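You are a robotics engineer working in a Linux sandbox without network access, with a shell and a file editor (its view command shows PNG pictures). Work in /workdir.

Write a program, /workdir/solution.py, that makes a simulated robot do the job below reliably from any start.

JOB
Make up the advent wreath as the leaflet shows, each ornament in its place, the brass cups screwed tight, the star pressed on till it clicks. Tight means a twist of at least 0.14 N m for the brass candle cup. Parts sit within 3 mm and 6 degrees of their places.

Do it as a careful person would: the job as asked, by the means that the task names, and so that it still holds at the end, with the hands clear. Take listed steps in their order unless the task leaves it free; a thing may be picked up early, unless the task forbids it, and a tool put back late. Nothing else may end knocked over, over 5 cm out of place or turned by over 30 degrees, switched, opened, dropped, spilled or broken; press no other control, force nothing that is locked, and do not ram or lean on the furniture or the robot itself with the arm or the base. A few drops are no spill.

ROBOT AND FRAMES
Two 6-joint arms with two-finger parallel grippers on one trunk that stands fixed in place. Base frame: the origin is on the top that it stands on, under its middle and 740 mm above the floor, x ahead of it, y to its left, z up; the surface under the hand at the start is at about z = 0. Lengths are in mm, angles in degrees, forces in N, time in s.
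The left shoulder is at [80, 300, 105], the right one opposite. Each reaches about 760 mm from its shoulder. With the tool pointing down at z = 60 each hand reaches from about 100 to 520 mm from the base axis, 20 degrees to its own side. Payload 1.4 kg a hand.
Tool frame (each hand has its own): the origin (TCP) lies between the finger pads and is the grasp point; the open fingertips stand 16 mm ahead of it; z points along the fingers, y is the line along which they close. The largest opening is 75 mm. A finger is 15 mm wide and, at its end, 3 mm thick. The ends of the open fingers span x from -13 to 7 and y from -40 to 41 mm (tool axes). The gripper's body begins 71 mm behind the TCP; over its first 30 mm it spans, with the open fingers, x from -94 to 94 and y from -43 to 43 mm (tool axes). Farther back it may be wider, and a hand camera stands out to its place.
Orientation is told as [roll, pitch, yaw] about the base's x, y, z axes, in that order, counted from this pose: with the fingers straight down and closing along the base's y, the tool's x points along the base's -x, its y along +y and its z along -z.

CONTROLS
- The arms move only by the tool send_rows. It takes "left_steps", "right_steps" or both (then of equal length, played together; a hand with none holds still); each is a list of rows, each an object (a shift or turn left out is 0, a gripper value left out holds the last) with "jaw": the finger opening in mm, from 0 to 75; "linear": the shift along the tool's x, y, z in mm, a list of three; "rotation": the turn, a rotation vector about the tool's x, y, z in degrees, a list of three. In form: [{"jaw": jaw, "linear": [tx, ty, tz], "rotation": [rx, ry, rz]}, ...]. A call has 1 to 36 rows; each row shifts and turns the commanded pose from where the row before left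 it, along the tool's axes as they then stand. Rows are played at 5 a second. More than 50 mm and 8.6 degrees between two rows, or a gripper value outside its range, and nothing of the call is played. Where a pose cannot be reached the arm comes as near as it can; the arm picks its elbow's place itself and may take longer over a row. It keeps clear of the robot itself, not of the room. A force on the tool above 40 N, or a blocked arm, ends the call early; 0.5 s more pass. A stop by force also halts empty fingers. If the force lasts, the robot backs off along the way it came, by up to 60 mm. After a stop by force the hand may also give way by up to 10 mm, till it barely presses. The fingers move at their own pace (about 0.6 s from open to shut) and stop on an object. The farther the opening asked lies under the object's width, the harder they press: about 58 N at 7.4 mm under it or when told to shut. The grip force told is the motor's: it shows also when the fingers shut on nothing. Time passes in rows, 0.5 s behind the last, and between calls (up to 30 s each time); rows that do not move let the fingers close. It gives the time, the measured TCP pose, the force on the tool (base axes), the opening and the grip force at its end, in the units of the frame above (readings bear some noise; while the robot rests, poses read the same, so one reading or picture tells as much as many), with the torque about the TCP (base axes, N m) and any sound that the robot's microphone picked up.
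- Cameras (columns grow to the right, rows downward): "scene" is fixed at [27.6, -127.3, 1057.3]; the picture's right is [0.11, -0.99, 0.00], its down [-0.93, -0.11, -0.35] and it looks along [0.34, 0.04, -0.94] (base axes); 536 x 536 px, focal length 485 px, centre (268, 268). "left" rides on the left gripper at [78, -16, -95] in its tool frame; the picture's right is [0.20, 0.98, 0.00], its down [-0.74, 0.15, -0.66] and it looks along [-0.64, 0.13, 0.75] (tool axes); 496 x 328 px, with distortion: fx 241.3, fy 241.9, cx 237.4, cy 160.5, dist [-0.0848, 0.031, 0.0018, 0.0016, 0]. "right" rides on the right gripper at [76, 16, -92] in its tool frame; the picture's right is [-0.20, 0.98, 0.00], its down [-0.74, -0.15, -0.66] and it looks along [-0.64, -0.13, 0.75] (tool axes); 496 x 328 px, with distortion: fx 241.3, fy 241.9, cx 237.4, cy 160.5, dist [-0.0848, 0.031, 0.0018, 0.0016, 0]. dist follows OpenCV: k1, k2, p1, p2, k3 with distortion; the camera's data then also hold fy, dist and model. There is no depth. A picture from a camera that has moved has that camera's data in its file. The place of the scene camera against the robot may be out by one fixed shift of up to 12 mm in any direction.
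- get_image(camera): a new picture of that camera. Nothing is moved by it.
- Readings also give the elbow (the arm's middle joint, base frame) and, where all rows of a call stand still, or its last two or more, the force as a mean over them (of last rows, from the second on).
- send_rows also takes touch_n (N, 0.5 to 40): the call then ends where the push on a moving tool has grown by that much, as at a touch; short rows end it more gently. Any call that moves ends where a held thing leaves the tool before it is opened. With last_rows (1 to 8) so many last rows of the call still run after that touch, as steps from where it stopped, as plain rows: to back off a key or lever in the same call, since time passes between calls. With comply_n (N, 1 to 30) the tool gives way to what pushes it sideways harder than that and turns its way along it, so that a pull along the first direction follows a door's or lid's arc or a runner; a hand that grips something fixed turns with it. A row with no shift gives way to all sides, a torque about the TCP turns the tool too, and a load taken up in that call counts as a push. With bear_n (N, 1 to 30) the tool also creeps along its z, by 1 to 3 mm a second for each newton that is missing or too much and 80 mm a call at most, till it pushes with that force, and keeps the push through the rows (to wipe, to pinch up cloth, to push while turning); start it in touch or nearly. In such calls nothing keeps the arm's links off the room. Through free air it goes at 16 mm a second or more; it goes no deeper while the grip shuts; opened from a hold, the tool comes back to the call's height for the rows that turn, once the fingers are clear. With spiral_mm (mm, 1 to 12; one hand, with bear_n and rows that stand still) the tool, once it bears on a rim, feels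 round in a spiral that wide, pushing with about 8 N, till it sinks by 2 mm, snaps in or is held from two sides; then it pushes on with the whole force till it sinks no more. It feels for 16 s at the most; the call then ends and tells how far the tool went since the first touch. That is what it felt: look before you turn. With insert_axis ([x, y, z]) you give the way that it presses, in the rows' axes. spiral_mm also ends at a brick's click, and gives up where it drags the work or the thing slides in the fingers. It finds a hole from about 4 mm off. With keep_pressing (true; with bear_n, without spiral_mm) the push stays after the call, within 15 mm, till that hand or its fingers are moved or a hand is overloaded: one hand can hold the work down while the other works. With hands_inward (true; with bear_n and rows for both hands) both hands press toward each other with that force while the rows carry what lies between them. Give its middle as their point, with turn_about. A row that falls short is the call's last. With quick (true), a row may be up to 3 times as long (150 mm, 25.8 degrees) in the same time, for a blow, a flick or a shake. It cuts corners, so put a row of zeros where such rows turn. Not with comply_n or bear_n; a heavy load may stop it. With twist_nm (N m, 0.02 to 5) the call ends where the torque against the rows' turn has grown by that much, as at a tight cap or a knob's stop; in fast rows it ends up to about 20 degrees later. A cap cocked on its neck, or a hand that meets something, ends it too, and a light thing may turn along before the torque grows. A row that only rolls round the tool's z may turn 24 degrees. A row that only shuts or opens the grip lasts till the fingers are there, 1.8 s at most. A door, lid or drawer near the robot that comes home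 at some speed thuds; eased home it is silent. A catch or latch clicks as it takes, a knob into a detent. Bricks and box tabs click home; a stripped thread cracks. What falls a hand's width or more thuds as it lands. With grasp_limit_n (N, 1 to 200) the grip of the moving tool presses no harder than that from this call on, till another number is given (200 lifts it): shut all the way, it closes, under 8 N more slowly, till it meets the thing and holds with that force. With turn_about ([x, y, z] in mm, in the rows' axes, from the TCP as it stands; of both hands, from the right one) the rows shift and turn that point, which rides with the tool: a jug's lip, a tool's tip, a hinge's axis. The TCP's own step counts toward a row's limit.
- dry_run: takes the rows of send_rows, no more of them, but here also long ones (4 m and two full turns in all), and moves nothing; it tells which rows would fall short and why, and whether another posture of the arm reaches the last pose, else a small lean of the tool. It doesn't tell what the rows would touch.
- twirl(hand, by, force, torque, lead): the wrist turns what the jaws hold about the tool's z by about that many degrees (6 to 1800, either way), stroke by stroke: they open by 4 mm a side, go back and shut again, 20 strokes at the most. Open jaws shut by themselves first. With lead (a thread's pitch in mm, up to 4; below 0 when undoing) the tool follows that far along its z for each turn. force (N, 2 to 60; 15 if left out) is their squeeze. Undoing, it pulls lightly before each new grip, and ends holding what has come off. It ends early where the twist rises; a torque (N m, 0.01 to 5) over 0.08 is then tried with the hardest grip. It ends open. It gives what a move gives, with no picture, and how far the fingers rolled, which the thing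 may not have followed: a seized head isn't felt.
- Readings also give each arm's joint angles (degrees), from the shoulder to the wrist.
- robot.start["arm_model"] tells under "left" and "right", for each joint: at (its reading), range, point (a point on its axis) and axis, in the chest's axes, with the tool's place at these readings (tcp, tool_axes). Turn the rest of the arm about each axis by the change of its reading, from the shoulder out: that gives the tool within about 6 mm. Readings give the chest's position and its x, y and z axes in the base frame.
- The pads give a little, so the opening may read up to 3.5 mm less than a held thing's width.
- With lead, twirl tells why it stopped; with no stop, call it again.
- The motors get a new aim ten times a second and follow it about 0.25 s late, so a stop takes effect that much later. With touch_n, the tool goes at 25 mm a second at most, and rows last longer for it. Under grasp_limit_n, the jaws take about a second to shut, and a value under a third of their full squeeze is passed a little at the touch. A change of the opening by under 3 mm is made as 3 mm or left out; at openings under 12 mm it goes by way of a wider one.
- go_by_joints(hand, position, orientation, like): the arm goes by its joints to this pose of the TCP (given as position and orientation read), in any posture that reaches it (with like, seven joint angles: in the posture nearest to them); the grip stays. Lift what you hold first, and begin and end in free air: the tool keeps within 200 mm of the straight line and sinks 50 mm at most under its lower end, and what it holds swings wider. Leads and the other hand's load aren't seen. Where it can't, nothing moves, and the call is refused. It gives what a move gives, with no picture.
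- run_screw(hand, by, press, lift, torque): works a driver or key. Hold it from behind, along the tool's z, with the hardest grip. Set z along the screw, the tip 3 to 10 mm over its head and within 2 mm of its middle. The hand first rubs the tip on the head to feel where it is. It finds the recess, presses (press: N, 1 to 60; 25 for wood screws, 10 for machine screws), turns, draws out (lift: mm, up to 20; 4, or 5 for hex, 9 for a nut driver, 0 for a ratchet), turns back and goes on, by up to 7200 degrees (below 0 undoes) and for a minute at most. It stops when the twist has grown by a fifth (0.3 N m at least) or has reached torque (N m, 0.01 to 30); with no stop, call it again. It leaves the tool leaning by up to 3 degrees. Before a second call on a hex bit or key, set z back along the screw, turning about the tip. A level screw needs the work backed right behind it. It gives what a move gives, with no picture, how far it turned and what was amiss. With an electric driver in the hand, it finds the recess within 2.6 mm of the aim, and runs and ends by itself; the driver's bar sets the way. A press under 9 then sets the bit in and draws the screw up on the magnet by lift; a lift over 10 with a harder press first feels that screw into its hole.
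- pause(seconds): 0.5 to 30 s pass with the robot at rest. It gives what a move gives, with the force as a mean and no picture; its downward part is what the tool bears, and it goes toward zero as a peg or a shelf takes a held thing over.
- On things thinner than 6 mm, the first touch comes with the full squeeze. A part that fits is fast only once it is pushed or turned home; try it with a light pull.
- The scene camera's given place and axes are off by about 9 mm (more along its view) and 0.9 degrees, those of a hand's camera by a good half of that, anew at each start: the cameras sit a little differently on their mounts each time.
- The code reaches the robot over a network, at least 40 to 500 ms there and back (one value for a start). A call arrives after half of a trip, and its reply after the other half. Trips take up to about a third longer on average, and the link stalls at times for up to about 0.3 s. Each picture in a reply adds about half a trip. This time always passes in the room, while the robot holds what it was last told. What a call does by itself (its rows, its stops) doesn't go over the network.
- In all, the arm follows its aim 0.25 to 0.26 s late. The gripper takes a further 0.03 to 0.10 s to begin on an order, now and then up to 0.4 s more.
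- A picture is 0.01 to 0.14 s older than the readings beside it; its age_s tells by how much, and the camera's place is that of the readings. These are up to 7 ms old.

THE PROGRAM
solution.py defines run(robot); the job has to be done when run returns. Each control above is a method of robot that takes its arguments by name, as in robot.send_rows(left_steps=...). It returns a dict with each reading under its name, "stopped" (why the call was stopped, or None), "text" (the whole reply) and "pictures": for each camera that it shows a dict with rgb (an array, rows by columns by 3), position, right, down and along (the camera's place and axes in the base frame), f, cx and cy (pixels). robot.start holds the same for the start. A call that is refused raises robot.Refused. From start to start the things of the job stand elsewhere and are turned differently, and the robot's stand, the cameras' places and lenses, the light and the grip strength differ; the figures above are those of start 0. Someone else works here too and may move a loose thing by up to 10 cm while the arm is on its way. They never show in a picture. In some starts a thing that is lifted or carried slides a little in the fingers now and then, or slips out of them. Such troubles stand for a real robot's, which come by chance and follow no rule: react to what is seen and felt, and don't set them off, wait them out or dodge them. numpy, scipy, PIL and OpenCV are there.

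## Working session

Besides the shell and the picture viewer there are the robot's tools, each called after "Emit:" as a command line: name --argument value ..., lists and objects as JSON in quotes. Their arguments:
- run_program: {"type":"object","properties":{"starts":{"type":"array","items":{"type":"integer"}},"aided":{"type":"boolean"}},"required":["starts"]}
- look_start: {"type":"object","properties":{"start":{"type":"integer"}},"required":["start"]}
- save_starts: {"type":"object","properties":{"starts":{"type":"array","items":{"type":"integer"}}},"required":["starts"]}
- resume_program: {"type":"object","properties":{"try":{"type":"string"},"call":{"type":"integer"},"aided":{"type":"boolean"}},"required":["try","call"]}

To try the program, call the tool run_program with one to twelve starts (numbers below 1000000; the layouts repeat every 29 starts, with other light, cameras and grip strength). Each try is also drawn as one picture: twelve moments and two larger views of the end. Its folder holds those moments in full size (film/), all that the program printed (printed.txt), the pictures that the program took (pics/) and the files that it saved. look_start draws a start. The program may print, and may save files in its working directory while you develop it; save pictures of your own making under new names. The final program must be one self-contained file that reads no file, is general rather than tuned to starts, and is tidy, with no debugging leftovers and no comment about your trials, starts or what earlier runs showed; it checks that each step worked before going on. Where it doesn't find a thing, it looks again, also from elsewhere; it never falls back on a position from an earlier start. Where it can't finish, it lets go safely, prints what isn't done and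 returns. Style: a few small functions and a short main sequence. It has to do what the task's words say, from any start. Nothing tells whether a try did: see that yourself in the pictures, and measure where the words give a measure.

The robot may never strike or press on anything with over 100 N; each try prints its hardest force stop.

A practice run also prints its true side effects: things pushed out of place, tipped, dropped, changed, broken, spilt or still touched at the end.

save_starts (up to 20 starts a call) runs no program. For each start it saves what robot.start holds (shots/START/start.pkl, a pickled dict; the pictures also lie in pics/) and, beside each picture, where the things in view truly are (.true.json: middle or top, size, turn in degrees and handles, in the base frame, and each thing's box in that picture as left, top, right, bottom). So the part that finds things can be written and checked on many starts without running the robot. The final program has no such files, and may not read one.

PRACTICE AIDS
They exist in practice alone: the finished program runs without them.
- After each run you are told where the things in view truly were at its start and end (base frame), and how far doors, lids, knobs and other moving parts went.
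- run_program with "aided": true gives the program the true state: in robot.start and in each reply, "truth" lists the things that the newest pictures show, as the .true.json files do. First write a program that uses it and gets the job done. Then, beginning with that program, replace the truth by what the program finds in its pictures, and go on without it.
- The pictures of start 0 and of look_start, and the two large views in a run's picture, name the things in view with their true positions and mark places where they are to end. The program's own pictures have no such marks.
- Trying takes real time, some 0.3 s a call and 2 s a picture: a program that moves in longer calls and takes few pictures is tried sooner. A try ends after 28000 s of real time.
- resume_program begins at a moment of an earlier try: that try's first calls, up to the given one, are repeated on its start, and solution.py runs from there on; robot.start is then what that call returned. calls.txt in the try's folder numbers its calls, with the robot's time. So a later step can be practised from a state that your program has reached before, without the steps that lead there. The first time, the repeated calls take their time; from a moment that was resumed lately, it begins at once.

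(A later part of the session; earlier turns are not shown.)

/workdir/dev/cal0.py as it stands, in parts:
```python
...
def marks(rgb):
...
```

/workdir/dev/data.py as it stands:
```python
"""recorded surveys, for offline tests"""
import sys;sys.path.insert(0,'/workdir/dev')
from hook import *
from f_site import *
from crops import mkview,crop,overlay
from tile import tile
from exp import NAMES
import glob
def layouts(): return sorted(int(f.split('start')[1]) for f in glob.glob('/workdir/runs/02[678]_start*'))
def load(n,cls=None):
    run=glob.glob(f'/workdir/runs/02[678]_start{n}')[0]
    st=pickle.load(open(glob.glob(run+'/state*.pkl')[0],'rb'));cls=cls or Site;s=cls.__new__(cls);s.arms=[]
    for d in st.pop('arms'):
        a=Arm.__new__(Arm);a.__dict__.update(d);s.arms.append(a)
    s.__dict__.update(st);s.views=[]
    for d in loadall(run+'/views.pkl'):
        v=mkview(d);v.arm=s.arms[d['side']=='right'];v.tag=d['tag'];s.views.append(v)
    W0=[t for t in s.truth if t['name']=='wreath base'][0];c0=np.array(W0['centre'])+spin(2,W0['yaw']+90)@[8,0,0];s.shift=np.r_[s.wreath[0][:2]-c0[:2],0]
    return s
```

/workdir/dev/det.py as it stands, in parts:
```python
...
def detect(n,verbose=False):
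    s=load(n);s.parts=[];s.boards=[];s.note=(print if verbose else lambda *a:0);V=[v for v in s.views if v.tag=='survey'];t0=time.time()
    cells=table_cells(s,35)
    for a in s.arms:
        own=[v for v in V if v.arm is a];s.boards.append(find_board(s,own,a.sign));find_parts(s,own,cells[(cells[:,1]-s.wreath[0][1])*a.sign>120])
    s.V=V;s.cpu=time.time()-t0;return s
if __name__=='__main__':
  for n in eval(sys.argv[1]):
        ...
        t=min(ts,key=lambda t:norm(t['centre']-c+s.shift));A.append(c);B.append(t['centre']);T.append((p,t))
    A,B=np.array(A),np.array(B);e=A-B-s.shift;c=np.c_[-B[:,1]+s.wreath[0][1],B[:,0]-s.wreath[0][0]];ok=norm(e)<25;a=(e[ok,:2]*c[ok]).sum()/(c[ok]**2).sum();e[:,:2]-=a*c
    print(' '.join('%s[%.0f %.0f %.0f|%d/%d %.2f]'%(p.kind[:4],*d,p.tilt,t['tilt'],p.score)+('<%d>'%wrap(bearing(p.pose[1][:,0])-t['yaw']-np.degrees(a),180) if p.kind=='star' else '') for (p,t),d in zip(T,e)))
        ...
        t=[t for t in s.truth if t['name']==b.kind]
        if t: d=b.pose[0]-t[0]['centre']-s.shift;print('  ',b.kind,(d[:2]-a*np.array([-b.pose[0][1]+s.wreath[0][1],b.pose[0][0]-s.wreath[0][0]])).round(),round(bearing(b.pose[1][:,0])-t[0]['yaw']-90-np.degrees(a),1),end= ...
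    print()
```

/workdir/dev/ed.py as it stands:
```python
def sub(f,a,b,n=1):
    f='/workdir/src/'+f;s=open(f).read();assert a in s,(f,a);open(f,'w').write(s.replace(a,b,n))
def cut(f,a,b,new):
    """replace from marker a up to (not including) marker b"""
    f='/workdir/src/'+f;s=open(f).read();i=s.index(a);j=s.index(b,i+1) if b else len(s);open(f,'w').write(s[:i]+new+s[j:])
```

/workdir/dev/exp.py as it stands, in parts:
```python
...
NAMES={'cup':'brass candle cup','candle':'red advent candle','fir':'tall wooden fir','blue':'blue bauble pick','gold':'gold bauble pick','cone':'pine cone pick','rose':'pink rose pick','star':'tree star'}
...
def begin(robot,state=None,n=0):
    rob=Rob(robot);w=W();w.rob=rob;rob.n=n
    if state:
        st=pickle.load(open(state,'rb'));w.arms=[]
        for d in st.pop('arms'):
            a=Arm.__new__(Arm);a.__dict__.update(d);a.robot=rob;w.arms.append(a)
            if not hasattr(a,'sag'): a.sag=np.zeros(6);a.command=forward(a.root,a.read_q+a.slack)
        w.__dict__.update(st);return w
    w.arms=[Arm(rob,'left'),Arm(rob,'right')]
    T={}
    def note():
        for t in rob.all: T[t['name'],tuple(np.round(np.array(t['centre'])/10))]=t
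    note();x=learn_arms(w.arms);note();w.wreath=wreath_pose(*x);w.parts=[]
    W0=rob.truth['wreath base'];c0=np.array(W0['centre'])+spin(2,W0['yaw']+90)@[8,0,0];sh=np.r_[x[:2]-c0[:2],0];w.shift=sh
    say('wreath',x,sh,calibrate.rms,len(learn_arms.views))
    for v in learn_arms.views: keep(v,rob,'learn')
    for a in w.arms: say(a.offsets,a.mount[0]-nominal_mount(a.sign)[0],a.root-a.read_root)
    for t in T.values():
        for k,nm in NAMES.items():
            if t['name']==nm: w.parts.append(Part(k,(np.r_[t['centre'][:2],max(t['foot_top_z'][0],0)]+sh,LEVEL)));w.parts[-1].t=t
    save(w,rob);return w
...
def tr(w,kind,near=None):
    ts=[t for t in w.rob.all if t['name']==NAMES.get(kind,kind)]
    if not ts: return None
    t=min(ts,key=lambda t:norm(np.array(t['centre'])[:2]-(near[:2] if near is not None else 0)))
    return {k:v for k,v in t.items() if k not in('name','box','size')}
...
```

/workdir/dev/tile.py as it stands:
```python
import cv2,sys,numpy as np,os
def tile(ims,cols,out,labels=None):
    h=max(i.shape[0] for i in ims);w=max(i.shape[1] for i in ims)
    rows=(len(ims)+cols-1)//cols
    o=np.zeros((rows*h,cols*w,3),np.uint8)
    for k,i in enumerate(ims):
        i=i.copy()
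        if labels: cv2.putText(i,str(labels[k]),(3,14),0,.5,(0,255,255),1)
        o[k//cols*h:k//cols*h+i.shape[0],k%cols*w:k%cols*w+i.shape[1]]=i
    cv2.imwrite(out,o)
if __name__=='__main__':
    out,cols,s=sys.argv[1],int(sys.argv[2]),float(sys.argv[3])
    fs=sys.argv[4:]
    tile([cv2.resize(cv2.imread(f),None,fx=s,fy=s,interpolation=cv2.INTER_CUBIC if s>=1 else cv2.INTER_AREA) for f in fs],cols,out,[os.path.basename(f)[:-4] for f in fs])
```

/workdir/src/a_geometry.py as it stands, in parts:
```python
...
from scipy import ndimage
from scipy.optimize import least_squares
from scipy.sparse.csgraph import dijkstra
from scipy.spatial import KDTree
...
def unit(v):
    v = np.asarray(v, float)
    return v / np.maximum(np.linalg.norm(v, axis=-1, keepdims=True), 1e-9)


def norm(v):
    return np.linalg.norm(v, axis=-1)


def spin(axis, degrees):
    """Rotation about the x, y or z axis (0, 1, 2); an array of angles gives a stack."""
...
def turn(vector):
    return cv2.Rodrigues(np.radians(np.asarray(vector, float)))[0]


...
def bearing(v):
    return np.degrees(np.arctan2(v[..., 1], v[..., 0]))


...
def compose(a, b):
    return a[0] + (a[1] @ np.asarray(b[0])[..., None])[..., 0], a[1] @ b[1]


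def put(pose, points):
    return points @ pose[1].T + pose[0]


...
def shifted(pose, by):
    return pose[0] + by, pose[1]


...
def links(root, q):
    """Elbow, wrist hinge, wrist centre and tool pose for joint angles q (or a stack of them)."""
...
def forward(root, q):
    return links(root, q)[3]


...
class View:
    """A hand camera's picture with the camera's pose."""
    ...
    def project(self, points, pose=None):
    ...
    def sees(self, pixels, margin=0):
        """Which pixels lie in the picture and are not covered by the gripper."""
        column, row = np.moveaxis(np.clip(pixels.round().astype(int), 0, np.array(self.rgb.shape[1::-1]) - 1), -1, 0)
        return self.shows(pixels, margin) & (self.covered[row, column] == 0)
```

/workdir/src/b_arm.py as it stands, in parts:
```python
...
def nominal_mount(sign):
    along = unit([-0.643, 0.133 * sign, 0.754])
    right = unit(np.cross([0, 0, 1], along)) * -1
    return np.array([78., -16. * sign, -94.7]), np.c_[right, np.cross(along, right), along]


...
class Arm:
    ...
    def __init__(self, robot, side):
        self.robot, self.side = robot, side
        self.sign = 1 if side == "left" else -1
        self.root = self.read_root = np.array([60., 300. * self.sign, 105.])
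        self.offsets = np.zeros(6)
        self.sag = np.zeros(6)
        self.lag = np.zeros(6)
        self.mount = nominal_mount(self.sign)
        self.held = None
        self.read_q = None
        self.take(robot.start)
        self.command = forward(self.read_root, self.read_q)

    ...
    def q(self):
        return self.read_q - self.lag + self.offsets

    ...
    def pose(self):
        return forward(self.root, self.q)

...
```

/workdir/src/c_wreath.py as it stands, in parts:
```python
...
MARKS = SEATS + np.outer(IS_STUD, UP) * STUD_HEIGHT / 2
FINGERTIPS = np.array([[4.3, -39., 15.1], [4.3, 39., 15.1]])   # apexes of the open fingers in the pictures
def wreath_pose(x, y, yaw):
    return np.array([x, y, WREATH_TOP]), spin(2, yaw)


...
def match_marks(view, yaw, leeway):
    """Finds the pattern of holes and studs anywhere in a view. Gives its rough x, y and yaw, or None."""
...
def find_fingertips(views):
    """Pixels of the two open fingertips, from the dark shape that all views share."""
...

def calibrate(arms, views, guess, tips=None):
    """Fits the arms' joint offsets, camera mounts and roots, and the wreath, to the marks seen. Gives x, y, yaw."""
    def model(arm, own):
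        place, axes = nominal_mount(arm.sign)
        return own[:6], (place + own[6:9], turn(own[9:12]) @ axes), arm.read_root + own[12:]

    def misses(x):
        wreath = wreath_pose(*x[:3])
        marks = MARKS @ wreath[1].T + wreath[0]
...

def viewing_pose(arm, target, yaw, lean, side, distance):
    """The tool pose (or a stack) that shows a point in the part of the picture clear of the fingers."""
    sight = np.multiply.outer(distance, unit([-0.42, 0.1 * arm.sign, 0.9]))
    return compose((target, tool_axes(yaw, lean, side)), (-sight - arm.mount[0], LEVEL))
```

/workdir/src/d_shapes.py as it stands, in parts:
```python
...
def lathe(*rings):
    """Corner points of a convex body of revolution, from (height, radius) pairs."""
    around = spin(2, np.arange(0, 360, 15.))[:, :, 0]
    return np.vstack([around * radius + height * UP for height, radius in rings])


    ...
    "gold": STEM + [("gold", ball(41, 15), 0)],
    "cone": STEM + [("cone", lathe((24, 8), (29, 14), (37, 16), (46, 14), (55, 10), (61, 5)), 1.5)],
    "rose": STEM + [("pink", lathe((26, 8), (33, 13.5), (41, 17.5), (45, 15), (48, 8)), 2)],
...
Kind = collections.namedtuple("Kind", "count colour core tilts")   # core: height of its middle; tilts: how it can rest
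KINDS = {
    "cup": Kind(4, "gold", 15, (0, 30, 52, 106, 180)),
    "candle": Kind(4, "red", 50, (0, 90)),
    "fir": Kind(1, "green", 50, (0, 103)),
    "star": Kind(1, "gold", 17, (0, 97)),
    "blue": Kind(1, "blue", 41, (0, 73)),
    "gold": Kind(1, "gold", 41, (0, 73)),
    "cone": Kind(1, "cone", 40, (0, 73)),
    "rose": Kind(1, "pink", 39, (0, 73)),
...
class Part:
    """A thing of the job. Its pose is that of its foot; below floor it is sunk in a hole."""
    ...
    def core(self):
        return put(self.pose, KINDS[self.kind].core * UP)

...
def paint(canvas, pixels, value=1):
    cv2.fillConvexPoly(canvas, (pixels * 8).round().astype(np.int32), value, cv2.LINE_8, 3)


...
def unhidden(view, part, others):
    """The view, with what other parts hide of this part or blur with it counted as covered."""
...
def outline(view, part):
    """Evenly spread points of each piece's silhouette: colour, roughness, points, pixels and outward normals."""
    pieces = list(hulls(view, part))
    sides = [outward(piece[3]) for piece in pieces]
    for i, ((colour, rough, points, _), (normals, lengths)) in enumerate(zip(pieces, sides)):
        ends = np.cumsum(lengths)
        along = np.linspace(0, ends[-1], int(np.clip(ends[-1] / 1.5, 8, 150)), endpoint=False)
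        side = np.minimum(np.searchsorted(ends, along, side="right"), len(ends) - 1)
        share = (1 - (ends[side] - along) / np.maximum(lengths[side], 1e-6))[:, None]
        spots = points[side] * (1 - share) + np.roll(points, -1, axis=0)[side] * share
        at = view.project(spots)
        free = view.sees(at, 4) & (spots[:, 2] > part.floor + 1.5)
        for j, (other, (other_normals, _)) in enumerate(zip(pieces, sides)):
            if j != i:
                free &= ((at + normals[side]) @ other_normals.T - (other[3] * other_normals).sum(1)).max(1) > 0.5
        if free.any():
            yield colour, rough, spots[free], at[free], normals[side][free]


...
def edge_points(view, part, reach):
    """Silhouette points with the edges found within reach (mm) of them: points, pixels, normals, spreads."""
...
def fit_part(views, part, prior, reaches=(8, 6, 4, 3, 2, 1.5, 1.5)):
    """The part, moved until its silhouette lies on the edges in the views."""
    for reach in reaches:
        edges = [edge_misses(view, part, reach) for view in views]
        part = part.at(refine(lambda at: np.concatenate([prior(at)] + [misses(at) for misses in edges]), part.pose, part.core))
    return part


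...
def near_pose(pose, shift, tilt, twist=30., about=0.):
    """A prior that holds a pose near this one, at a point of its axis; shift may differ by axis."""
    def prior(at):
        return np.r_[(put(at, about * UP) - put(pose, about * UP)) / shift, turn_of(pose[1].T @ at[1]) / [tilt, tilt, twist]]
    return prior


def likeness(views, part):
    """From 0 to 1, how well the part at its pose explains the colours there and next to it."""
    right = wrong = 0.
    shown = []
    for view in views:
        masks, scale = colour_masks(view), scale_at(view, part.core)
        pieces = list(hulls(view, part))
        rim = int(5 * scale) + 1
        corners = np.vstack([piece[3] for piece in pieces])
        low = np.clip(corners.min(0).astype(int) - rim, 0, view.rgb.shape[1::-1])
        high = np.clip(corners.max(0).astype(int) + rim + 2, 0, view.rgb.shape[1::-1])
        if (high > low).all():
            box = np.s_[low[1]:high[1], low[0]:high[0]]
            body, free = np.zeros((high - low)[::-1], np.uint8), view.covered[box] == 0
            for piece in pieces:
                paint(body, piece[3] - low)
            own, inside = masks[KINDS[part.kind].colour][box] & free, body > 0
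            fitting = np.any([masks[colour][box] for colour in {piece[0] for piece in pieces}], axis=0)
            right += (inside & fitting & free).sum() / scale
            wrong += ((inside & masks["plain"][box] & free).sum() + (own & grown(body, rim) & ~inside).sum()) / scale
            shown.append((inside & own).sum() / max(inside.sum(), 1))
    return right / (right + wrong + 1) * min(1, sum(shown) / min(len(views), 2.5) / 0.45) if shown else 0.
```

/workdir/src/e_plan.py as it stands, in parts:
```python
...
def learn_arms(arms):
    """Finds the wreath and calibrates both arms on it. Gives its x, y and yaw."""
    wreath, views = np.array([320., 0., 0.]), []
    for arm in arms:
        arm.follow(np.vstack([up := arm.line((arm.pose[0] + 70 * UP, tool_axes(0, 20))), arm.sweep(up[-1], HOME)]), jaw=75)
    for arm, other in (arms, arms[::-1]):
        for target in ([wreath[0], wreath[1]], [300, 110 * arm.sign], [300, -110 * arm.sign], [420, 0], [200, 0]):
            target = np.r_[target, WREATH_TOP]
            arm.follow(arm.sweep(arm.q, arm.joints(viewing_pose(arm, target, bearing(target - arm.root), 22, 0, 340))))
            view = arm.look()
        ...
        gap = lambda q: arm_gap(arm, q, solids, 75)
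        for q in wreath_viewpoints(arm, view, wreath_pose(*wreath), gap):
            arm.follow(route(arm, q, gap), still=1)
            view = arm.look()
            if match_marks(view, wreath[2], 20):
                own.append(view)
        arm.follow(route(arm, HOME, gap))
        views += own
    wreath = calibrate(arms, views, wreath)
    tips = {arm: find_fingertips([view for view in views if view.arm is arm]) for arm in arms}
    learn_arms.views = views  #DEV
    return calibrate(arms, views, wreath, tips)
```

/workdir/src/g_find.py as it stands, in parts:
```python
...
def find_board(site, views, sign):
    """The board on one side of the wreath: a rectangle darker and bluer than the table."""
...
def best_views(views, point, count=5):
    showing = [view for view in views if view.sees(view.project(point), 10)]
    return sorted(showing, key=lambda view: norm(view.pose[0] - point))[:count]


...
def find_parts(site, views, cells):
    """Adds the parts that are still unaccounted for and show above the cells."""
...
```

```bash
cd /workdir; python dev/det.py "[1,2,5,6,14]" > /tmp/a.txt 2>&1 & python dev/det.py "[17,23,24,25]" > /tmp/b.txt 2>&1; wait; cat /tmp/a.txt /tmp/b.txt
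```

```text
== 1 12s missing []
cup[-5 2 -1|0/0 0.97] cup[-6 2 -2|0/0 0.94] cup[-3 2 -6|0/0 0.92] cup[-5 2 -1|0/0 0.95] cand[-4 1 1|0/0 0.80] cand[-4 1 -1|0/0 0.91] cand[-4 1 -1|0/0 0.87] cand[-4 1 -1|0/0 0.88] star[-6 -4 -3|86/90 0.88]<1> gold[-7 -4 -5|0/0 0.92] cone[2 -7 -10|56/0 0.75] fir[-6 -2 -9|0/0 0.83] rose[-6 -1 -5|0/0 0.85] blue[-8 -3 -4|0/0 0.80]
   candle board [-16.   6.] -2.4   trimmings board [-10.  -2.] 2.1
== 2 10s missing []
cup[-5 3 -3|0/0 0.91] cup[-6 3 1|0/0 0.96] cup[-5 3 -1|10/0 0.96] cup[-7 4 -2|0/0 0.98] cand[-5 2 3|0/0 0.84] cand[-4 2 3|0/0 0.85] cand[-2 2 -1|0/0 0.85] cand[-2 2 -1|0/0 0.86] star[-5 -4 -4|114/114 0.92]<0> gold[-5 -2 -5|0/0 0.90] cone[-5 -3 -1|0/0 0.75] fir[-5 -2 -4|0/0 0.85] rose[-6 -2 -2|0/0 0.89] blue[-7 -3 1|0/0 0.87]
   candle board [-8. 10.] -1.7   trimmings board [-8. -4.] -3.2
== 5 10s missing []
cup[-4 2 -2|0/0 0.95] cup[-3 2 -1|0/0 0.94] cup[-4 3 -2|0/0 0.99] cup[-4 1 -3|0/0 0.90] cand[-2 2 -1|0/0 0.86] cand[-2 2 -1|0/0 0.85] cand[-3 1 0|0/0 0.82] cand[-3 2 1|0/0 0.84] gold[-5 -2 -3|0/0 0.93] star[-4 -4 -2|95/90 0.86]<1> cone[-5 -3 -9|0/0 0.76] fir[-0 -5 -7|0/0 0.85] rose[-1 -1 -5|0/0 0.73] blue[-5 -3 -2|74/73 0.82]
   candle board [-6.  2.] 1.1   trimmings board [-8.  2.] 1.1
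== 6 10s missing []
cup[-5 4 -1|0/0 0.96] cup[-4 3 -4|0/0 0.95] cup[-4 2 -1|0/0 0.98] cup[-3 2 -1|0/0 0.95] cand[-5 2 3|0/0 0.79] cand[-4 1 1|0/0 0.82] cand[-3 1 2|0/0 0.83] cand[-4 2 0|0/0 0.81] gold[-2 -2 -3|0/0 0.89] star[-5 -1 -1|0/0 0.80]<0> cone[-4 -2 -5|0/0 0.74] fir[-2 -2 -3|0/0 0.84] rose[-5 -0 -4|0/0 0.86] blue[-3 -2 -5|0/0 0.75]
   candle board [-5.  1.] 0.8   trimmings board [-5. -3.] -0.2
== 14 13s missing []
cup[-4 1 -1|0/0 0.97] cup[-5 1 -1|0/0 0.96] cup[-2 3 -4|0/0 0.94] cup[-5 1 -1|39/40 0.94] cand[-3 2 1|0/0 0.81] cand[-4 2 1|0/0 0.86] cand[-3 1 1|0/0 0.85] cand[-3 0 1|0/0 0.90] gold[-5 -6 -10|0/0 0.80] star[-5 -4 8|0/97 0.58]<55> cone[3 -15 -17|65/0 0.63] fir[-10 -2 8|0/0 0.75] rose[-4 -6 -7|0/0 0.70] blue[-2 1 4|0/0 0.55]
   candle board [-4. -1.] 0.7   trimmings board [ -5. -13.] -1.8
== 17 9s missing []
cup[-4 3 -1|0/0 0.92] cup[-2 1 3|0/0 0.95] cup[-3 3 -0|18/22 0.96] cup[-5 2 -3|13/24 0.91] cand[-2 2 1|0/0 0.83] cand[-2 1 4|0/0 0.82] cand[-3 1 1|0/0 0.86] cand[-3 1 1|0/0 0.86] gold[-4 -3 -3|0/0 0.93] star[-4 -2 -1|99/97 0.90]<0> fir[-3 -2 -3|0/0 0.80] cone[1 -10 -6|64/0 0.70] rose[-4 -1 -3|0/0 0.86] blue[-4 -2 -1|0/0 0.85]
   candle board [-6.  4.] -1.9   trimmings board [-2. -0.] 1.1
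== 23 10s missing []
cup[-2 2 -0|0/0 0.90] cup[-2 1 -2|0/0 0.90] cup[-5 4 -0|0/0 0.88] cup[-4 2 4|22/0 0.91] cand[-4 2 0|0/0 0.78] cand[-1 1 0|0/0 0.81] cand[-3 2 -1|0/0 0.80] cand[-1 2 1|0/0 0.85] gold[-5 -1 -0|0/0 0.91] star[-4 -1 -2|112/114 0.92]<-3> fir[-4 -1 -2|0/0 0.87] cone[-3 -2 -3|0/0 0.69] rose[-2 -1 -2|0/0 0.79] blue[-4 -1 0|0/0 0.85]
   candle board [-7.  2.] 0.2   trimmings board [-4. -0.] -1.3
== 24 10s missing []
cup[-5 4 -1|0/0 0.99] cup[-5 3 -3|0/0 0.96] cup[-5 4 -1|31/35 0.98] cup[-4 3 -6|0/0 0.93] cand[-4 2 -0|0/0 0.88] cand[-4 2 0|0/0 0.86] cand[-4 2 -1|0/0 0.89] cand[-3 1 1|0/0 0.89] gold[-4 -1 -1|0/0 0.91] star[-6 -10 -4|97/97 0.73]<-1> fir[-5 -1 -4|102/103 0.77] cone[7 -3 -14|56/0 0.67] rose[-5 0 -3|0/0 0.86] blue[-6 -2 -6|0/0 0.70]
   candle board [-11.   1.] 1.1   trimmings board [-11.   4.] 1.1
== 25 10s missing []
cup[-3 2 -2|0/0 0.95] cup[-5 3 -1|26/28 0.92] cup[-4 3 1|50/51 0.96] cup[-5 2 -0|0/0 0.98] cand[-4 2 2|0/0 0.86] cand[-4 2 2|0/0 0.85] cand[-4 1 2|0/0 0.82] cand[-4 2 2|0/0 0.88] gold[-9 -2 4|0/0 0.81] star[-6 -3 -0|96/97 0.95]<0> fir[-5 -3 -4|0/0 0.82] cone[4 -11 -9|65/0 0.68] rose[-5 -2 -4|0/0 0.84] blue[-5 -3 -3|0/0 0.80]
   candle board [-2.  3.] 0.1   trimmings board [-6. -7.] 0.1
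```

```bash
cd /workdir/src; PYTHONPATH=/workdir/dev python - <<'E'
from ed import *
sub('d_shapes.py','''[("cone", lathe((24, 8), (29, 14), (37, 16), (46, 14), (55, 10), (61, 5)), 1.5)]''','''[("cone", lathe((25, 9), (29, 14), (37, 16), (46, 14)), 1.2), ("snow", lathe((46, 14), (55, 10), (61, 5)), 0)]''')
sub('d_shapes.py','''        if free.any():''','''        if free.any() and colour != "snow":''')
sub('d_shapes.py','''                paint(body, piece[3] - low)
            own, inside = masks[KINDS[part.kind].colour][box] & free, body > 0
            fitting = np.any([masks[colour][box] for colour in {piece[0] for piece in pieces}], axis=0)
''','''                paint(body, piece[3] - low, 1 + (piece[0] == "snow"))
            own, inside, free = masks[KINDS[part.kind].colour][box] & free, body > 0, free & (body < 2)
            fitting = np.any([masks[colour][box] for colour in {piece[0] for piece in pieces} - {"snow"}], axis=0)
''')
sub('d_shapes.py','''"cone": Kind(1, "cone", 40''','''"cone": Kind(1, "cone", 38''')
cut('c_wreath.py','def calibrate','def viewing_pose','''def calibrate(arms, views, guess, ties=np.zeros((0, 4))):
    """Fits the arms' joint offsets, camera mounts and roots, and the wreath, to the marks seen. Gives x, y, yaw.

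    Ties are further points that views have marked after the wreath's: x, y, z and how sure the z is.
    """
    seen, weights = np.zeros((len(views), 9 + len(ties), 2)), np.zeros((len(views), 9 + len(ties), 1))
    for i, (ids, pixels) in enumerate(view.marks for view in views):
        seen[i, ids], weights[i, ids, 0] = pixels, np.where(ids < 9, 1 / 0.25, 1 / 0.6)
    joints = np.array([view.joints for view in views])
    groups = [[i for i, view in enumerate(views) if view.arm is arm] for arm in arms]
    cuts = np.cumsum([3, 15 * len(arms), 3 * len(views)])

    def model(arm, own):
        place, axes = nominal_mount(arm.sign)
        return own[:6], (place + own[6:9], turn(own[9:12]) @ axes), arm.read_root + own[12:]

    def misses(x):
        wreath, owns, play, moves = (part.reshape(-1, n) for part, n in zip(np.split(x, cuts), (3, 15, 3, 3)))
        points = np.vstack([put(wreath_pose(*wreath[0]), MARKS), ties[:, :3] + moves])
        out = [play / 0.6, owns / [2, 1, 1, 4, 4, 4, 6, 6, 6, 0.4, 0.4, 0.4, 9, 7, 5], moves / 30, moves[:, 2] / ties[:, 3]]
        for arm, own, group in zip(arms, owns, groups):
            offsets, mount, root = model(arm, own)
            cameras = shifted(compose(forward(root, joints[group] + offsets), mount), play[group])
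            out.append((views[group[0]].project(points, cameras) - seen[group]) * weights[group])
            if arm.tips is not None:
                out.append((views[group[0]].project(FINGERTIPS, mount) - arm.tips) / 0.5)
        return np.concatenate([part.ravel() for part in out])

    x = np.r_[guess, np.zeros(cuts[-1] + 3 * len(ties) - 3)]
    for slack in (99, 99, 30, 10, 4, 3, 3, 3):
        now = misses(x)
        trust = 1 / np.hypot(1, now / slack)
        slopes = np.stack([misses(x + step) - now for step in np.eye(len(x)) * 0.001], 1) * trust[:, None] / 0.001
        x -= np.linalg.solve(slopes.T @ slopes + 1e-6 * np.eye(len(x)), slopes.T @ (now * trust))
    for arm, own in zip(arms, x[3:cuts[1]].reshape(-1, 15)):
        arm.offsets, arm.mount, arm.root = model(arm, own)
    for view in views:
        view.pose = compose(forward(view.arm.root, view.joints + view.arm.offsets), view.arm.mount)
    calibrate.rms = np.sqrt(np.mean(misses(x) ** 2))  #DEV
    return x[:3]


''')
sub('a_geometry.py','from scipy.optimize import least_squares\n','')
sub('b_arm.py','''        self.held = None
''','''        self.held = self.tips = None
''')
cut('e_plan.py','''    wreath = calibrate(arms, views, wreath)
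    tips''',None,'''    wreath = calibrate(arms, views, wreath)
    for arm in arms:
        arm.tips = find_fingertips([view for view in views if view.arm is arm])
    return calibrate(arms, views, wreath), views
''')
sub('e_plan.py','Gives its x, y and yaw."""','Gives its x, y and yaw, and the views."""')
open('/workdir/src/g_find.py','a').write('''

def tie_in(site, marked, views):
    """Calibrates again with the parts found as further marks, so that it holds away from the wreath too."""
    ties = []
    for view in views:
        view.marks = np.zeros(0, int), np.zeros((0, 2))
    for part in site.parts:
        level = site.level(part.core)
        height = KINDS[part.kind].core + (level - 18 if level > 20 else level)
        ties.append([*part.core[:2], height, 2] if part.tilt < 1 else [*part.core, 10])
        for view in best_views(views, part.core, 9):
            clear = [unhidden(view, part, site.parts)]
            seen = fit_part(clear, part, near_pose(part.pose, 3, 0.1, 0.1), (8, 5, 3, 2))
            if likeness(clear, seen) > 0.7 and len(edge_points(clear[0], seen, 2)[0]) > 25:
                view.marks = np.r_[view.marks[0], 8 + len(ties)], np.vstack([view.marks[1], view.project(seen.core)])
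    guess = *site.wreath[0][:2], bearing(site.wreath[1][:, 0])
    site.wreath = wreath_pose(*calibrate(site.arms, marked + views, guess, np.array(ties).reshape(-1, 4)))
''')
E
cd /workdir; python - <<'E'
s=open('dev/det.py').read()
a=s.index("    for a in s.arms:");b=s.index("    s.V=V")
s=s[:a]+'''    L=[v for v in s.views if v.tag=='learn']
    for v in s.views: v.joints=v.d['joints']
    L=[v for v in L if match_marks(v,0,25)]
    for a in s.arms: a.tips=find_fingertips([v for v in L if v.arm is a])
    for k in (0,1):
        s.parts=[];s.boards=[]
        for a in s.arms:
            own=[v for v in V if v.arm is a];s.boards.append(find_board(s,own,a.sign));find_parts(s,own,cells[(cells[:,1]-s.wreath[0][1])*a.sign>120])
        if not k: w0=s.wreath[0];tie_in(s,L,V);s.shift+=s.wreath[0]-w0;print('rms %.2f'%calibrate.rms,sum(len(v.marks[0]) for v in V),end=' ')
    for v in s.views: v.masks=None
    pickle.dump((s.wreath,s.parts,s.boards,[(a.offsets,a.mount,a.root) for a in s.arms]),open(f'/tmp/site{n}.pkl','wb'))
'''+s[b:]
s=s.replace("e=A-B-s.shift;","e=A-B-s.shift;e[:,0]+=4;").replace("d=b.pose[0]-t[0]['centre']-s.shift;","d=b.pose[0]-t[0]['centre']-s.shift+[4,0,0];")
open('dev/det.py','w').write(s)
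E
export OMP_NUM_THREADS=1 OPENBLAS_NUM_THREADS=1; python dev/det.py "[0,1,2,5,6]" > /tmp/a.txt 2>&1 & python dev/det.py "[14,17,23,24,25]" > /tmp/b.txt 2>&1; wait; cat /tmp/a.txt /tmp/b.txt
```

```text
rms 0.34 55 == 0 21s missing []
cand[2 1 3|0/0 0.84] cand[2 1 3|0/0 0.83] cand[2 0 2|0/0 0.90] cand[2 1 2|0/0 0.88] cup[1 1 -0|0/0 0.99] cup[2 1 -2|0/0 0.89] cup[1 1 1|0/0 0.93] cup[1 1 0|0/0 0.87] cone[3 -0 -2|0/0 0.81] blue[3 -1 -1|0/0 0.78] fir[2 0 -1|0/4 0.92] rose[4 -1 -2|0/0 0.79] gold[2 -2 -1|0/0 0.92] star[1 -2 3|95/97 0.88]<0>
   candle board [-3. -2.] 2.3   trimmings board [ 5. -4.] -2.2
rms 0.47 62 == 1 22s missing []
cand[0 1 1|0/0 0.81] cand[1 1 -0|0/0 0.89] cand[0 1 -1|0/0 0.87] cand[0 1 -0|0/0 0.89] cup[-1 2 -1|0/0 0.97] cup[-1 2 -2|0/0 0.95] cup[1 2 -5|0/0 0.95] cup[-0 2 -2|0/0 0.96] cone[1 -3 -5|0/0 0.75] blue[-1 -3 -3|0/0 0.85] fir[0 -2 -7|0/0 0.82] rose[1 -2 -4|0/0 0.88] star[1 -4 -1|84/90 0.90]<2> gold[0 -4 -3|0/0 0.94]
   candle board [-11.   6.] -2.2   trimmings board [-3. -2.] 2.3
rms 0.40 57 == 2 18s missing []
cand[0 1 2|0/0 0.86] cand[1 1 1|0/0 0.86] cand[2 1 -0|0/0 0.86] cand[2 1 -0|0/0 0.87] cup[0 2 -4|0/0 0.95] cup[-1 2 0|0/0 0.98] cup[-1 2 -1|0/0 0.98] cup[-1 3 -2|0/0 0.98] cone[1 -3 -1|0/0 0.60] blue[-0 -2 -0|0/0 0.88] fir[1 -2 -4|0/0 0.85] rose[1 -1 -2|0/0 0.90] star[1 -3 -3|115/114 0.93]<0> gold[0 -2 -5|0/0 0.90]
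   candle board [-3. 10.] -1.6   trimmings board [-4. -2.] -3.1
rms 0.40 51 == 5 20s missing []
cand[3 1 -0|0/0 0.86] cand[3 1 -0|0/0 0.86] cand[3 0 0|0/0 0.83] cand[3 1 1|0/0 0.84] cup[2 1 -2|0/0 0.96] cup[2 2 -1|0/0 0.95] cup[2 2 -2|0/0 0.99] cup[0 0 -2|0/0 0.94] cone[8 3 -4|73/0 0.71] blue[0 -2 -2|75/73 0.83] fir[3 -3 -5|0/0 0.85] rose[4 -1 -4|0/0 0.74] gold[1 -2 -2|0/0 0.96] star[1 -3 -1|94/90 0.87]<1>
   candle board [-2.  2.] 1.0   trimmings board [-3.  2.] 1.0
rms 0.43 55 == 6 19s missing []
cand[1 1 1|0/0 0.80] cand[1 1 0|0/0 0.84] cand[2 1 2|0/0 0.84] cand[1 1 -0|0/0 0.83] cup[0 3 -2|0/0 0.97] cup[1 2 -5|0/0 0.97] cup[1 2 -2|0/0 0.99] cup[1 1 -1|0/0 0.95] cone[1 -2 -3|0/0 0.73] blue[2 -1 -4|0/0 0.75] fir[2 -2 -3|0/0 0.85] rose[0 0 -3|0/0 0.87] gold[3 -2 -3|0/0 0.90] star[0 -1 -0|0/0 0.83]<0>
   candle board [-1.  3.] 0.8   trimmings board [ 1. -1.] 1.3
rms 0.56 47 == 14 27s missing []
cand[0 2 2|0/0 0.81] cand[-1 3 2|0/0 0.86] cand[-0 1 1|0/0 0.85] cand[1 1 1|0/0 0.90] cup[-1 0 -1|0/0 0.98] cup[0 3 -3|0/0 0.95] cup[-2 1 -1|0/0 0.97] cup[-2 1 -1|39/40 0.94] rose[-0 -6 -7|0/0 0.71] blue[3 1 3|0/0 0.56] fir[-5 -2 7|0/0 0.75] cone[-4 -11 -14|71/0 0.51] gold[3 2 -5|55/0 0.76] star[0 -3 7|0/97 0.59]<55>
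   candle board [-1.  1.] 0.9   trimmings board [  1. -13.] -1.6
rms 0.40 58 == 17 25s missing []
cand[2 2 1|0/0 0.84] cand[2 2 0|0/0 0.88] cand[2 1 4|0/0 0.83] cand[4 6 -2|0/0 0.74] cup[0 2 -1|0/0 0.95] cup[2 1 2|0/0 0.96] cup[1 2 -1|22/22 0.97] cup[0 2 -3|23/24 0.96] rose[2 -0 -3|0/0 0.87] blue[1 -1 -1|0/0 0.85] fir[2 -1 -3|0/0 0.79] cone[2 -1 -1|0/0 0.81] gold[2 -2 -2|0/0 0.93] star[2 -0 -1|99/97 0.90]<0>
   candle board [-1.  2.] 1.3   trimmings board [ 3. -0.] 1.3
rms 0.50 64 == 23 27s missing []
cand[1 2 0|0/0 0.80] cand[1 2 -1|0/0 0.84] cand[3 1 0|0/0 0.82] cand[3 2 1|0/0 0.87] cup[2 2 0|0/0 0.92] cup[3 1 -2|0/0 0.92] cup[-1 3 -1|0/0 0.89] cup[-1 3 3|0/0 0.92] rose[4 -0 -2|0/0 0.79] blue[1 -1 -0|0/0 0.86] fir[2 -1 -2|0/0 0.87] cone[3 -2 -3|0/0 0.79] gold[1 -1 -1|0/0 0.93] star[2 -1 -2|112/114 0.93]<-2>
   candle board [-1.  2.] 0.2   trimmings board [2. 2.] -1.3
rms 0.40 56 == 24 27s missing []
cand[1 2 0|0/0 0.88] cand[1 2 0|0/0 0.87] cand[1 2 -0|0/0 0.90] cand[1 2 1|0/0 0.90] cup[-0 3 -1|0/0 0.99] cup[-1 3 -2|0/0 0.97] cup[-0 3 -1|31/35 0.97] cup[1 3 -5|0/0 0.97] rose[1 -0 -3|0/0 0.87] blue[1 -1 -5|0/0 0.69] fir[3 -1 -5|101/103 0.77] cone[3 -0 0|0/0 0.69] gold[2 -1 -1|0/0 0.94] star[-0 -10 -3|101/97 0.75]<0>
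   candle board [-6.  0.] 1.3   trimmings board [-4.  4.] 1.3
rms 0.42 62 == 25 28s missing []
cand[0 2 2|0/0 0.86] cand[1 2 2|0/0 0.86] cand[1 2 2|0/0 0.82] cand[1 2 2|0/0 0.88] cup[1 2 -2|0/0 0.96] cup[-0 3 -1|26/28 0.92] cup[0 3 0|51/51 0.96] cup[-1 2 -0|0/0 0.98] rose[1 -0 -3|0/0 0.86] blue[1 -2 -2|0/0 0.80] fir[1 -2 -4|0/0 0.82] cone[1 -3 -2|0/0 0.75] gold[0 -1 -3|0/0 0.87] star[-0 -1 -1|97/97 0.96]<0>
   candle board [3. 3.] 0.3   trimmings board [-1. -5.] 0.3
```

```bash
cd /workdir; cat > /tmp/t.py <<'E'
import sys;sys.path.insert(0,'/workdir/dev')
from data import *
s=load(14);ims=[]
for v in s.views:
    if v.tag=='survey' and v.arm.side=='right':
        im=v.rgb[...,::-1].copy();print(v.d['n'],v.d['joints'],v.pose[0])
        for t in s.truth:
            if 'board' not in t['name']: cv2.circle(im,tuple(v.project(np.array(t['centre'])+s.shift-[4,0,0]).astype(int).tolist()),2,(255,255,0),-1)
        ims.append(im)
tile(ims,3,'/workdir/view/a.png')
for a in s.arms: print(a.offsets,a.mount[0],a.root-a.read_root)
E
python /tmp/t.py
```

```text
74 [ -4.13 -18.81  96.78  78.43  -2.24  43.97] [ 226.25 -217.79  313.09]
74 [-18.51   5.11  93.62  70.94 -25.24  75.99] [ 393.43 -273.94  309.5 ]
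74 [ 27.68  -1.92  89.06  71.67  -1.61 104.74] [322.37 -37.61 334.21]
74 [ 61.73 -12.95  96.67  80.59  12.13  96.44] [102.99  -6.98 304.59]
74 [ 54.99 -14.2  113.27  78.61  25.98 -85.14] [ 287.   -222.25  288.61]
74 [   3.77  -13.25  103.75   78.26    9.53 -106.92] [ 331.94 -415.52  298.29]
74 [  9.17  17.55  76.51  81.13  21.48 -93.03] [ 438.56 -385.5   292.11]
[ 0.23  0.08  0.01 -3.45 -1.14 -0.74] [ 76.93 -16.83 -99.41] [-0.89  4.07  2.03]
[-0.72  2.13 -1.55 -1.87 -3.61  1.27] [ 76.99  10.87 -99.03] [ 0.9  -4.07 -0.45]
```

View /workdir/view/a.png

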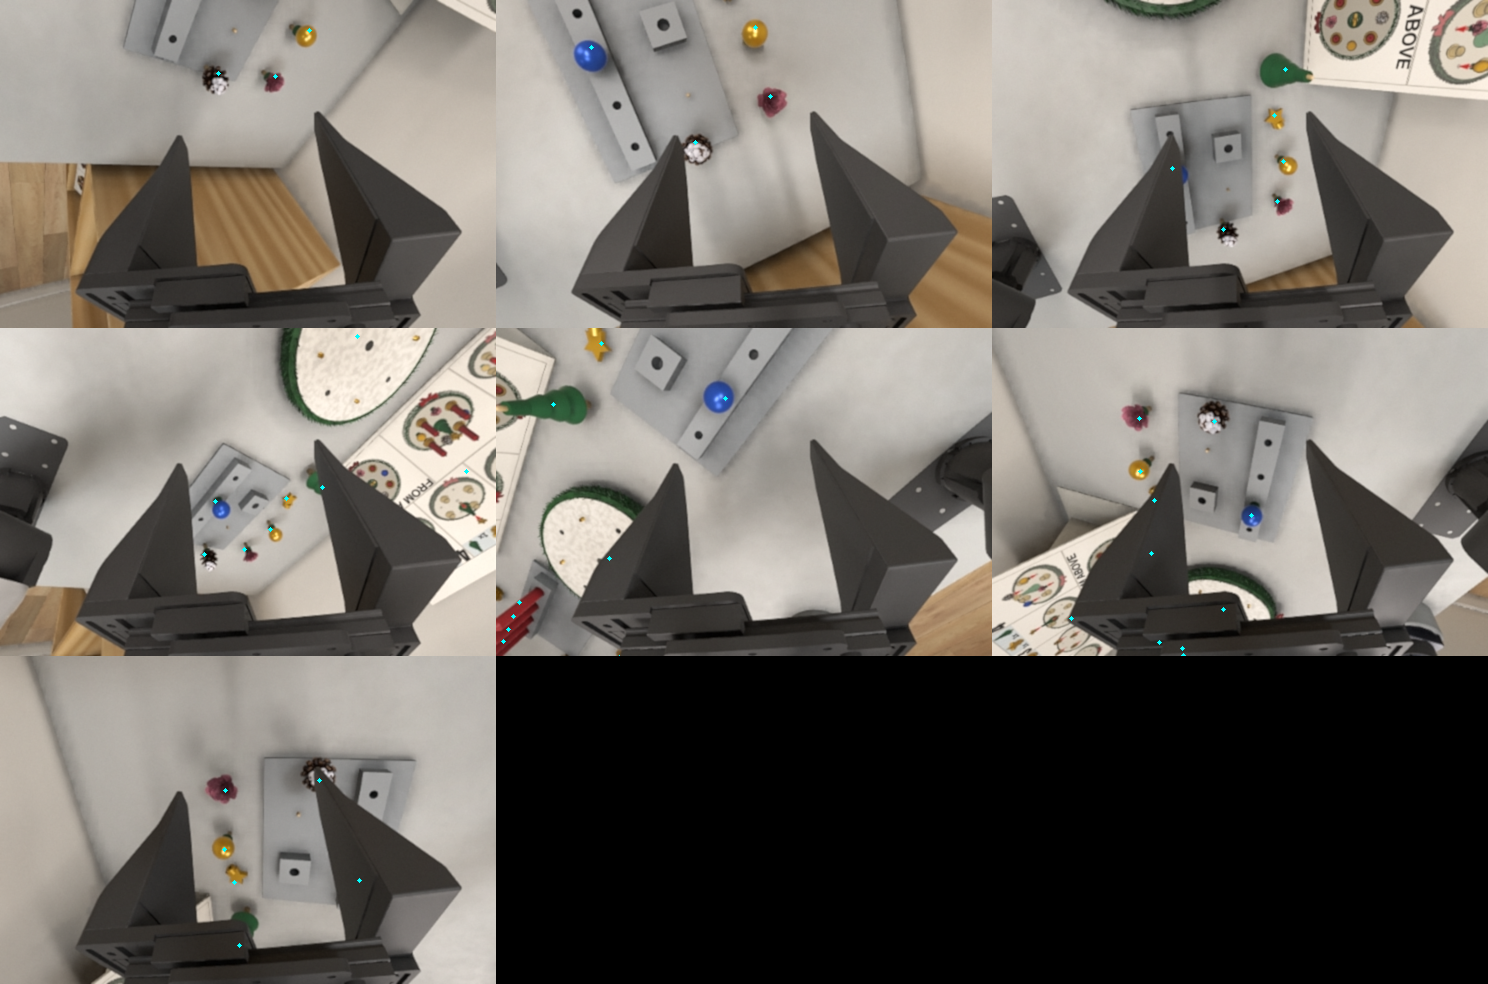

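```bash
cd /workdir; export OMP_NUM_THREADS=1 OPENBLAS_NUM_THREADS=1; cat > dev/cal7.py <<'E'
import sys;sys.path.insert(0,'/workdir/dev')
from data import *
from g_find import *
out={}
for n in layouts():
    s=load(n);parts=[]
    for t in s.truth:
        for k,nm in NAMES.items():
            if t['name']==nm and t['tilt']==0 and k not in('star','cone','rose'):
                foot=np.r_[t['centre'][:2],t['foot_top_z'][0]];p=Part(k,(foot+s.shift-[4,0,0],LEVEL),27 if k=='candle' else foot[2]+18 if k!='cup' else -99);p.true=foot+KINDS[k].core*UP;parts.append(p)
    W0=[t for t in s.truth if t['name']=='wreath base'][0];obs=[]
    for v in s.views:
        o=dict(side=v.arm.side,q=v.d['joints'],tag=v.tag,marks=None,P=[],px=[],K=(v.focal,v.middle,v.dist))
        if match_marks(v,0,25): o['marks']=v.marks
        for p in parts:
            if v.sees(v.project(p.core),12) and norm(v.pose[0]-p.core)<450:
                c=[unhidden(v,p,parts)];f=fit_part(c,p,near_pose(p.pose,6,.1,.1),(14,10,8,5,3,2,2))
                if likeness(c,f)>.78 and len(edge_points(c[0],f,2)[0])>35: o['P'].append(p.true);o['px'].append(v.project(f.core))
        obs.append(o)
    tips={a.side:find_fingertips([v for v in s.views if v.arm is a and v.tag=='learn']) for a in s.arms}
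    out[n]=obs,W0,tips;print(n,sum(len(o['P']) for o in obs))
pickle.dump(out,open('/workdir/dev/obs2.pkl','wb'))
E
python dev/cal7.py 2>&1 | tr '\n' ' '
cat > dev/cal8.py <<'E'
import sys;sys.path.insert(0,'/workdir/dev')
from hook import *
from c_wreath import *
O=pickle.load(open('/workdir/dev/obs2.pkl','rb'))
def torques(q):
    e,h,w,(p,R)=links(np.zeros(3),q);m=p-R[...,2]*110-R[...,0]*35;r=lambda a:(a[...,:2]*np.stack([np.cos(np.radians(q[...,0])),np.sin(np.radians(q[...,0]))],-1)).sum(-1)
    t1=(.3*r(e)/2+.9*r(e)+.5*r((e+h)/2)+.5*r(h)+1.0*r(m))/1000;t2=(.5*r((h-e)/2)+.5*r(h-e)+r(m-e))/1000;t3=r(m-h)/1000
    A=spin(2,q[...,0])@spin(1,q[...,1]+q[...,2]+q[...,3]);g=np.cross(m-w,-UP)/1000
    return np.stack([0*t1,t1,t2,t3,(g*A[...,0]).sum(-1),(g*R[...,2]).sum(-1)],-1)
def fit(n,side,terms,show=False):
    obs,W0,tips=O[n];obs=[o for o in obs if o['side']==side];sg=1 if side=='left' else -1;v=View.__new__(View);v.focal,v.middle,v.dist=obs[0]['K'];v.pose=None
    Q=np.array([o['q'] for o in obs]);N=len(obs);P=np.zeros((N,22,3));px=np.zeros((N,22,2));w=np.zeros((N,22,1));T=torques(Q)
    for i,o in enumerate(obs):
        if o['marks'] is not None: px[i,o['marks'][0]]=o['marks'][1];w[i,o['marks'][0]]=4
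        k=len(o['P'])
        if k: P[i,9:9+k]=o['P'];px[i,9:9+k]=o['px'];w[i,9:9+k]=1/.6
    names=['off','mp','mr','root','wr']+list(terms);size=dict(off=6,mp=3,mr=3,root=3,wr=4,grav=6,scale=6,ecc=12,tilt=2,pitch=1,foc=1,len=4,g12=2,g1=1);sig=dict(off=[2,1,1,4,4,4],mp=6,mr=.5,root=6,wr=[9,9,2,.01],grav=5,scale=.02,ecc=1,tilt=1,pitch=.02,foc=.02,len=4,g12=5,g1=5)
    cuts=np.cumsum([size[k] for k in names]);c0=np.array(W0['centre'][:2])+spin(2,W0['yaw']+90)[:2,0]*4
    def res(x,parts=False):
        d=dict(zip(names,np.split(x,cuts[:-1])));q=Q+d['off']
        if 'grav' in d:q=q+T*d['grav']
        if 'g12' in d:q=q+T*np.r_[0,d['g12'],0,0,0]
        if 'g1' in d:q=q+T*np.r_[0,1,1,1,1,1]*d['g1']
        if 'scale' in d:q=q+(Q-Q.mean(0))*d['scale']
        if 'ecc' in d:q=q+np.sin(np.radians(Q))*d['ecc'][:6]+np.cos(np.radians(Q))*d['ecc'][6:]
        pl,ax=nominal_mount(sg);mount=(pl+d['mp'],turn(d['mr'])@ax);t=forward(np.zeros(3),q)
        if 'len' in d:
            e,h,ww,_=links(np.zeros(3),q);t=(t[0]+unit(e)*d['len'][0]+unit(h-e)*d['len'][1]+unit(ww-h)*d['len'][2]+t[1][...,0]*d['len'][3],t[1])
        cam=compose((np.array([60,300*sg,105.])+d['root'],turn(np.r_[d['tilt'],0]) if 'tilt' in d else LEVEL),compose(t,mount))
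        P[:,:9]=put(wreath_pose(*(c0+d['wr'][:2]),W0['yaw']+90+d['wr'][2]),MARKS*np.r_[[1+d.get('pitch',[0])[0]]*2,1])
        v.focal=obs[0]['K'][0]*(1+d.get('foc',0));e=(v.project(P,cam)-px)
        if parts: return d,e
        return np.concatenate([(e*w).ravel(),(v.project(FINGERTIPS,mount)-tips[side]).ravel()/.5]+[d[k]/sig[k] for k in names])
    x=np.zeros(cuts[-1])
    for sl in (99,99,30,10,4,3,3,3):
        r=res(x);tr=1/np.hypot(1,r/sl);J=np.stack([res(x+s)-r for s in np.eye(len(x))*1e-4],1)*tr[:,None]/1e-4;x-=np.linalg.solve(J.T@J+1e-6*np.eye(len(x)),J.T@(r*tr))
    d,e=res(x,True);a=norm(e[:,:9])[w[:,:9,0]>0];b=norm(e[:,9:])[w[:,9:,0]>0]
    if show: print(n,side[0],'%.2f %.2f'%(np.sqrt((a**2).mean()),np.sqrt((b**2).mean())),*[(k,np.round(d[k]*(100 if k in('scale','pitch','foc') else 1),1)) for k in show])
    return np.mean(np.minimum(a,3)**2),np.mean(np.minimum(b,3)**2)
if __name__=='__main__':
    for terms in ([],['grav'],['g12'],['scale'],['ecc'],['tilt'],['len'],['foc'],['pitch'],['grav','tilt'],['grav','scale'],['grav','len'],['grav','foc'],['grav','scale','tilt','len','foc','pitch','ecc']):
        r=np.array([fit(n,s,terms) for n in O for s in('left','right')]);print(terms,np.sqrt(r.mean(0)),np.sqrt(r.max(0)))
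E
python dev/cal8.py
```

```text
0 74 1 58 2 64 5 57 6 72 14 56 17 57 23 74 24 47 25 53 [] [0.54 1.24] [0.95 2.12]
['grav'] [0.49 1.16] [0.81 2.19]
['g12'] [0.52 1.2 ] [0.94 2.15]
['scale'] [0.49 1.15] [0.81 2.19]
['ecc'] [0.45 1.12] [0.69 1.92]
['tilt'] [0.43 1.04] [0.67 1.23]
['len'] [0.51 1.23] [0.89 2.19]
['foc'] [0.54 1.25] [0.93 2.18]
['pitch'] [0.54 1.23] [0.93 2.14]
['grav', 'tilt'] [0.38 0.98] [0.6  1.17]
['grav', 'scale'] [0.47 1.14] [0.77 2.19]
['grav', 'len'] [0.48 1.16] [0.8 2.2]
['grav', 'foc'] [0.49 1.17] [0.8  2.24]
['grav', 'scale', 'tilt', 'len', 'foc', 'pitch', 'ecc'] [0.29 0.85] [0.45 1.1 ]
```

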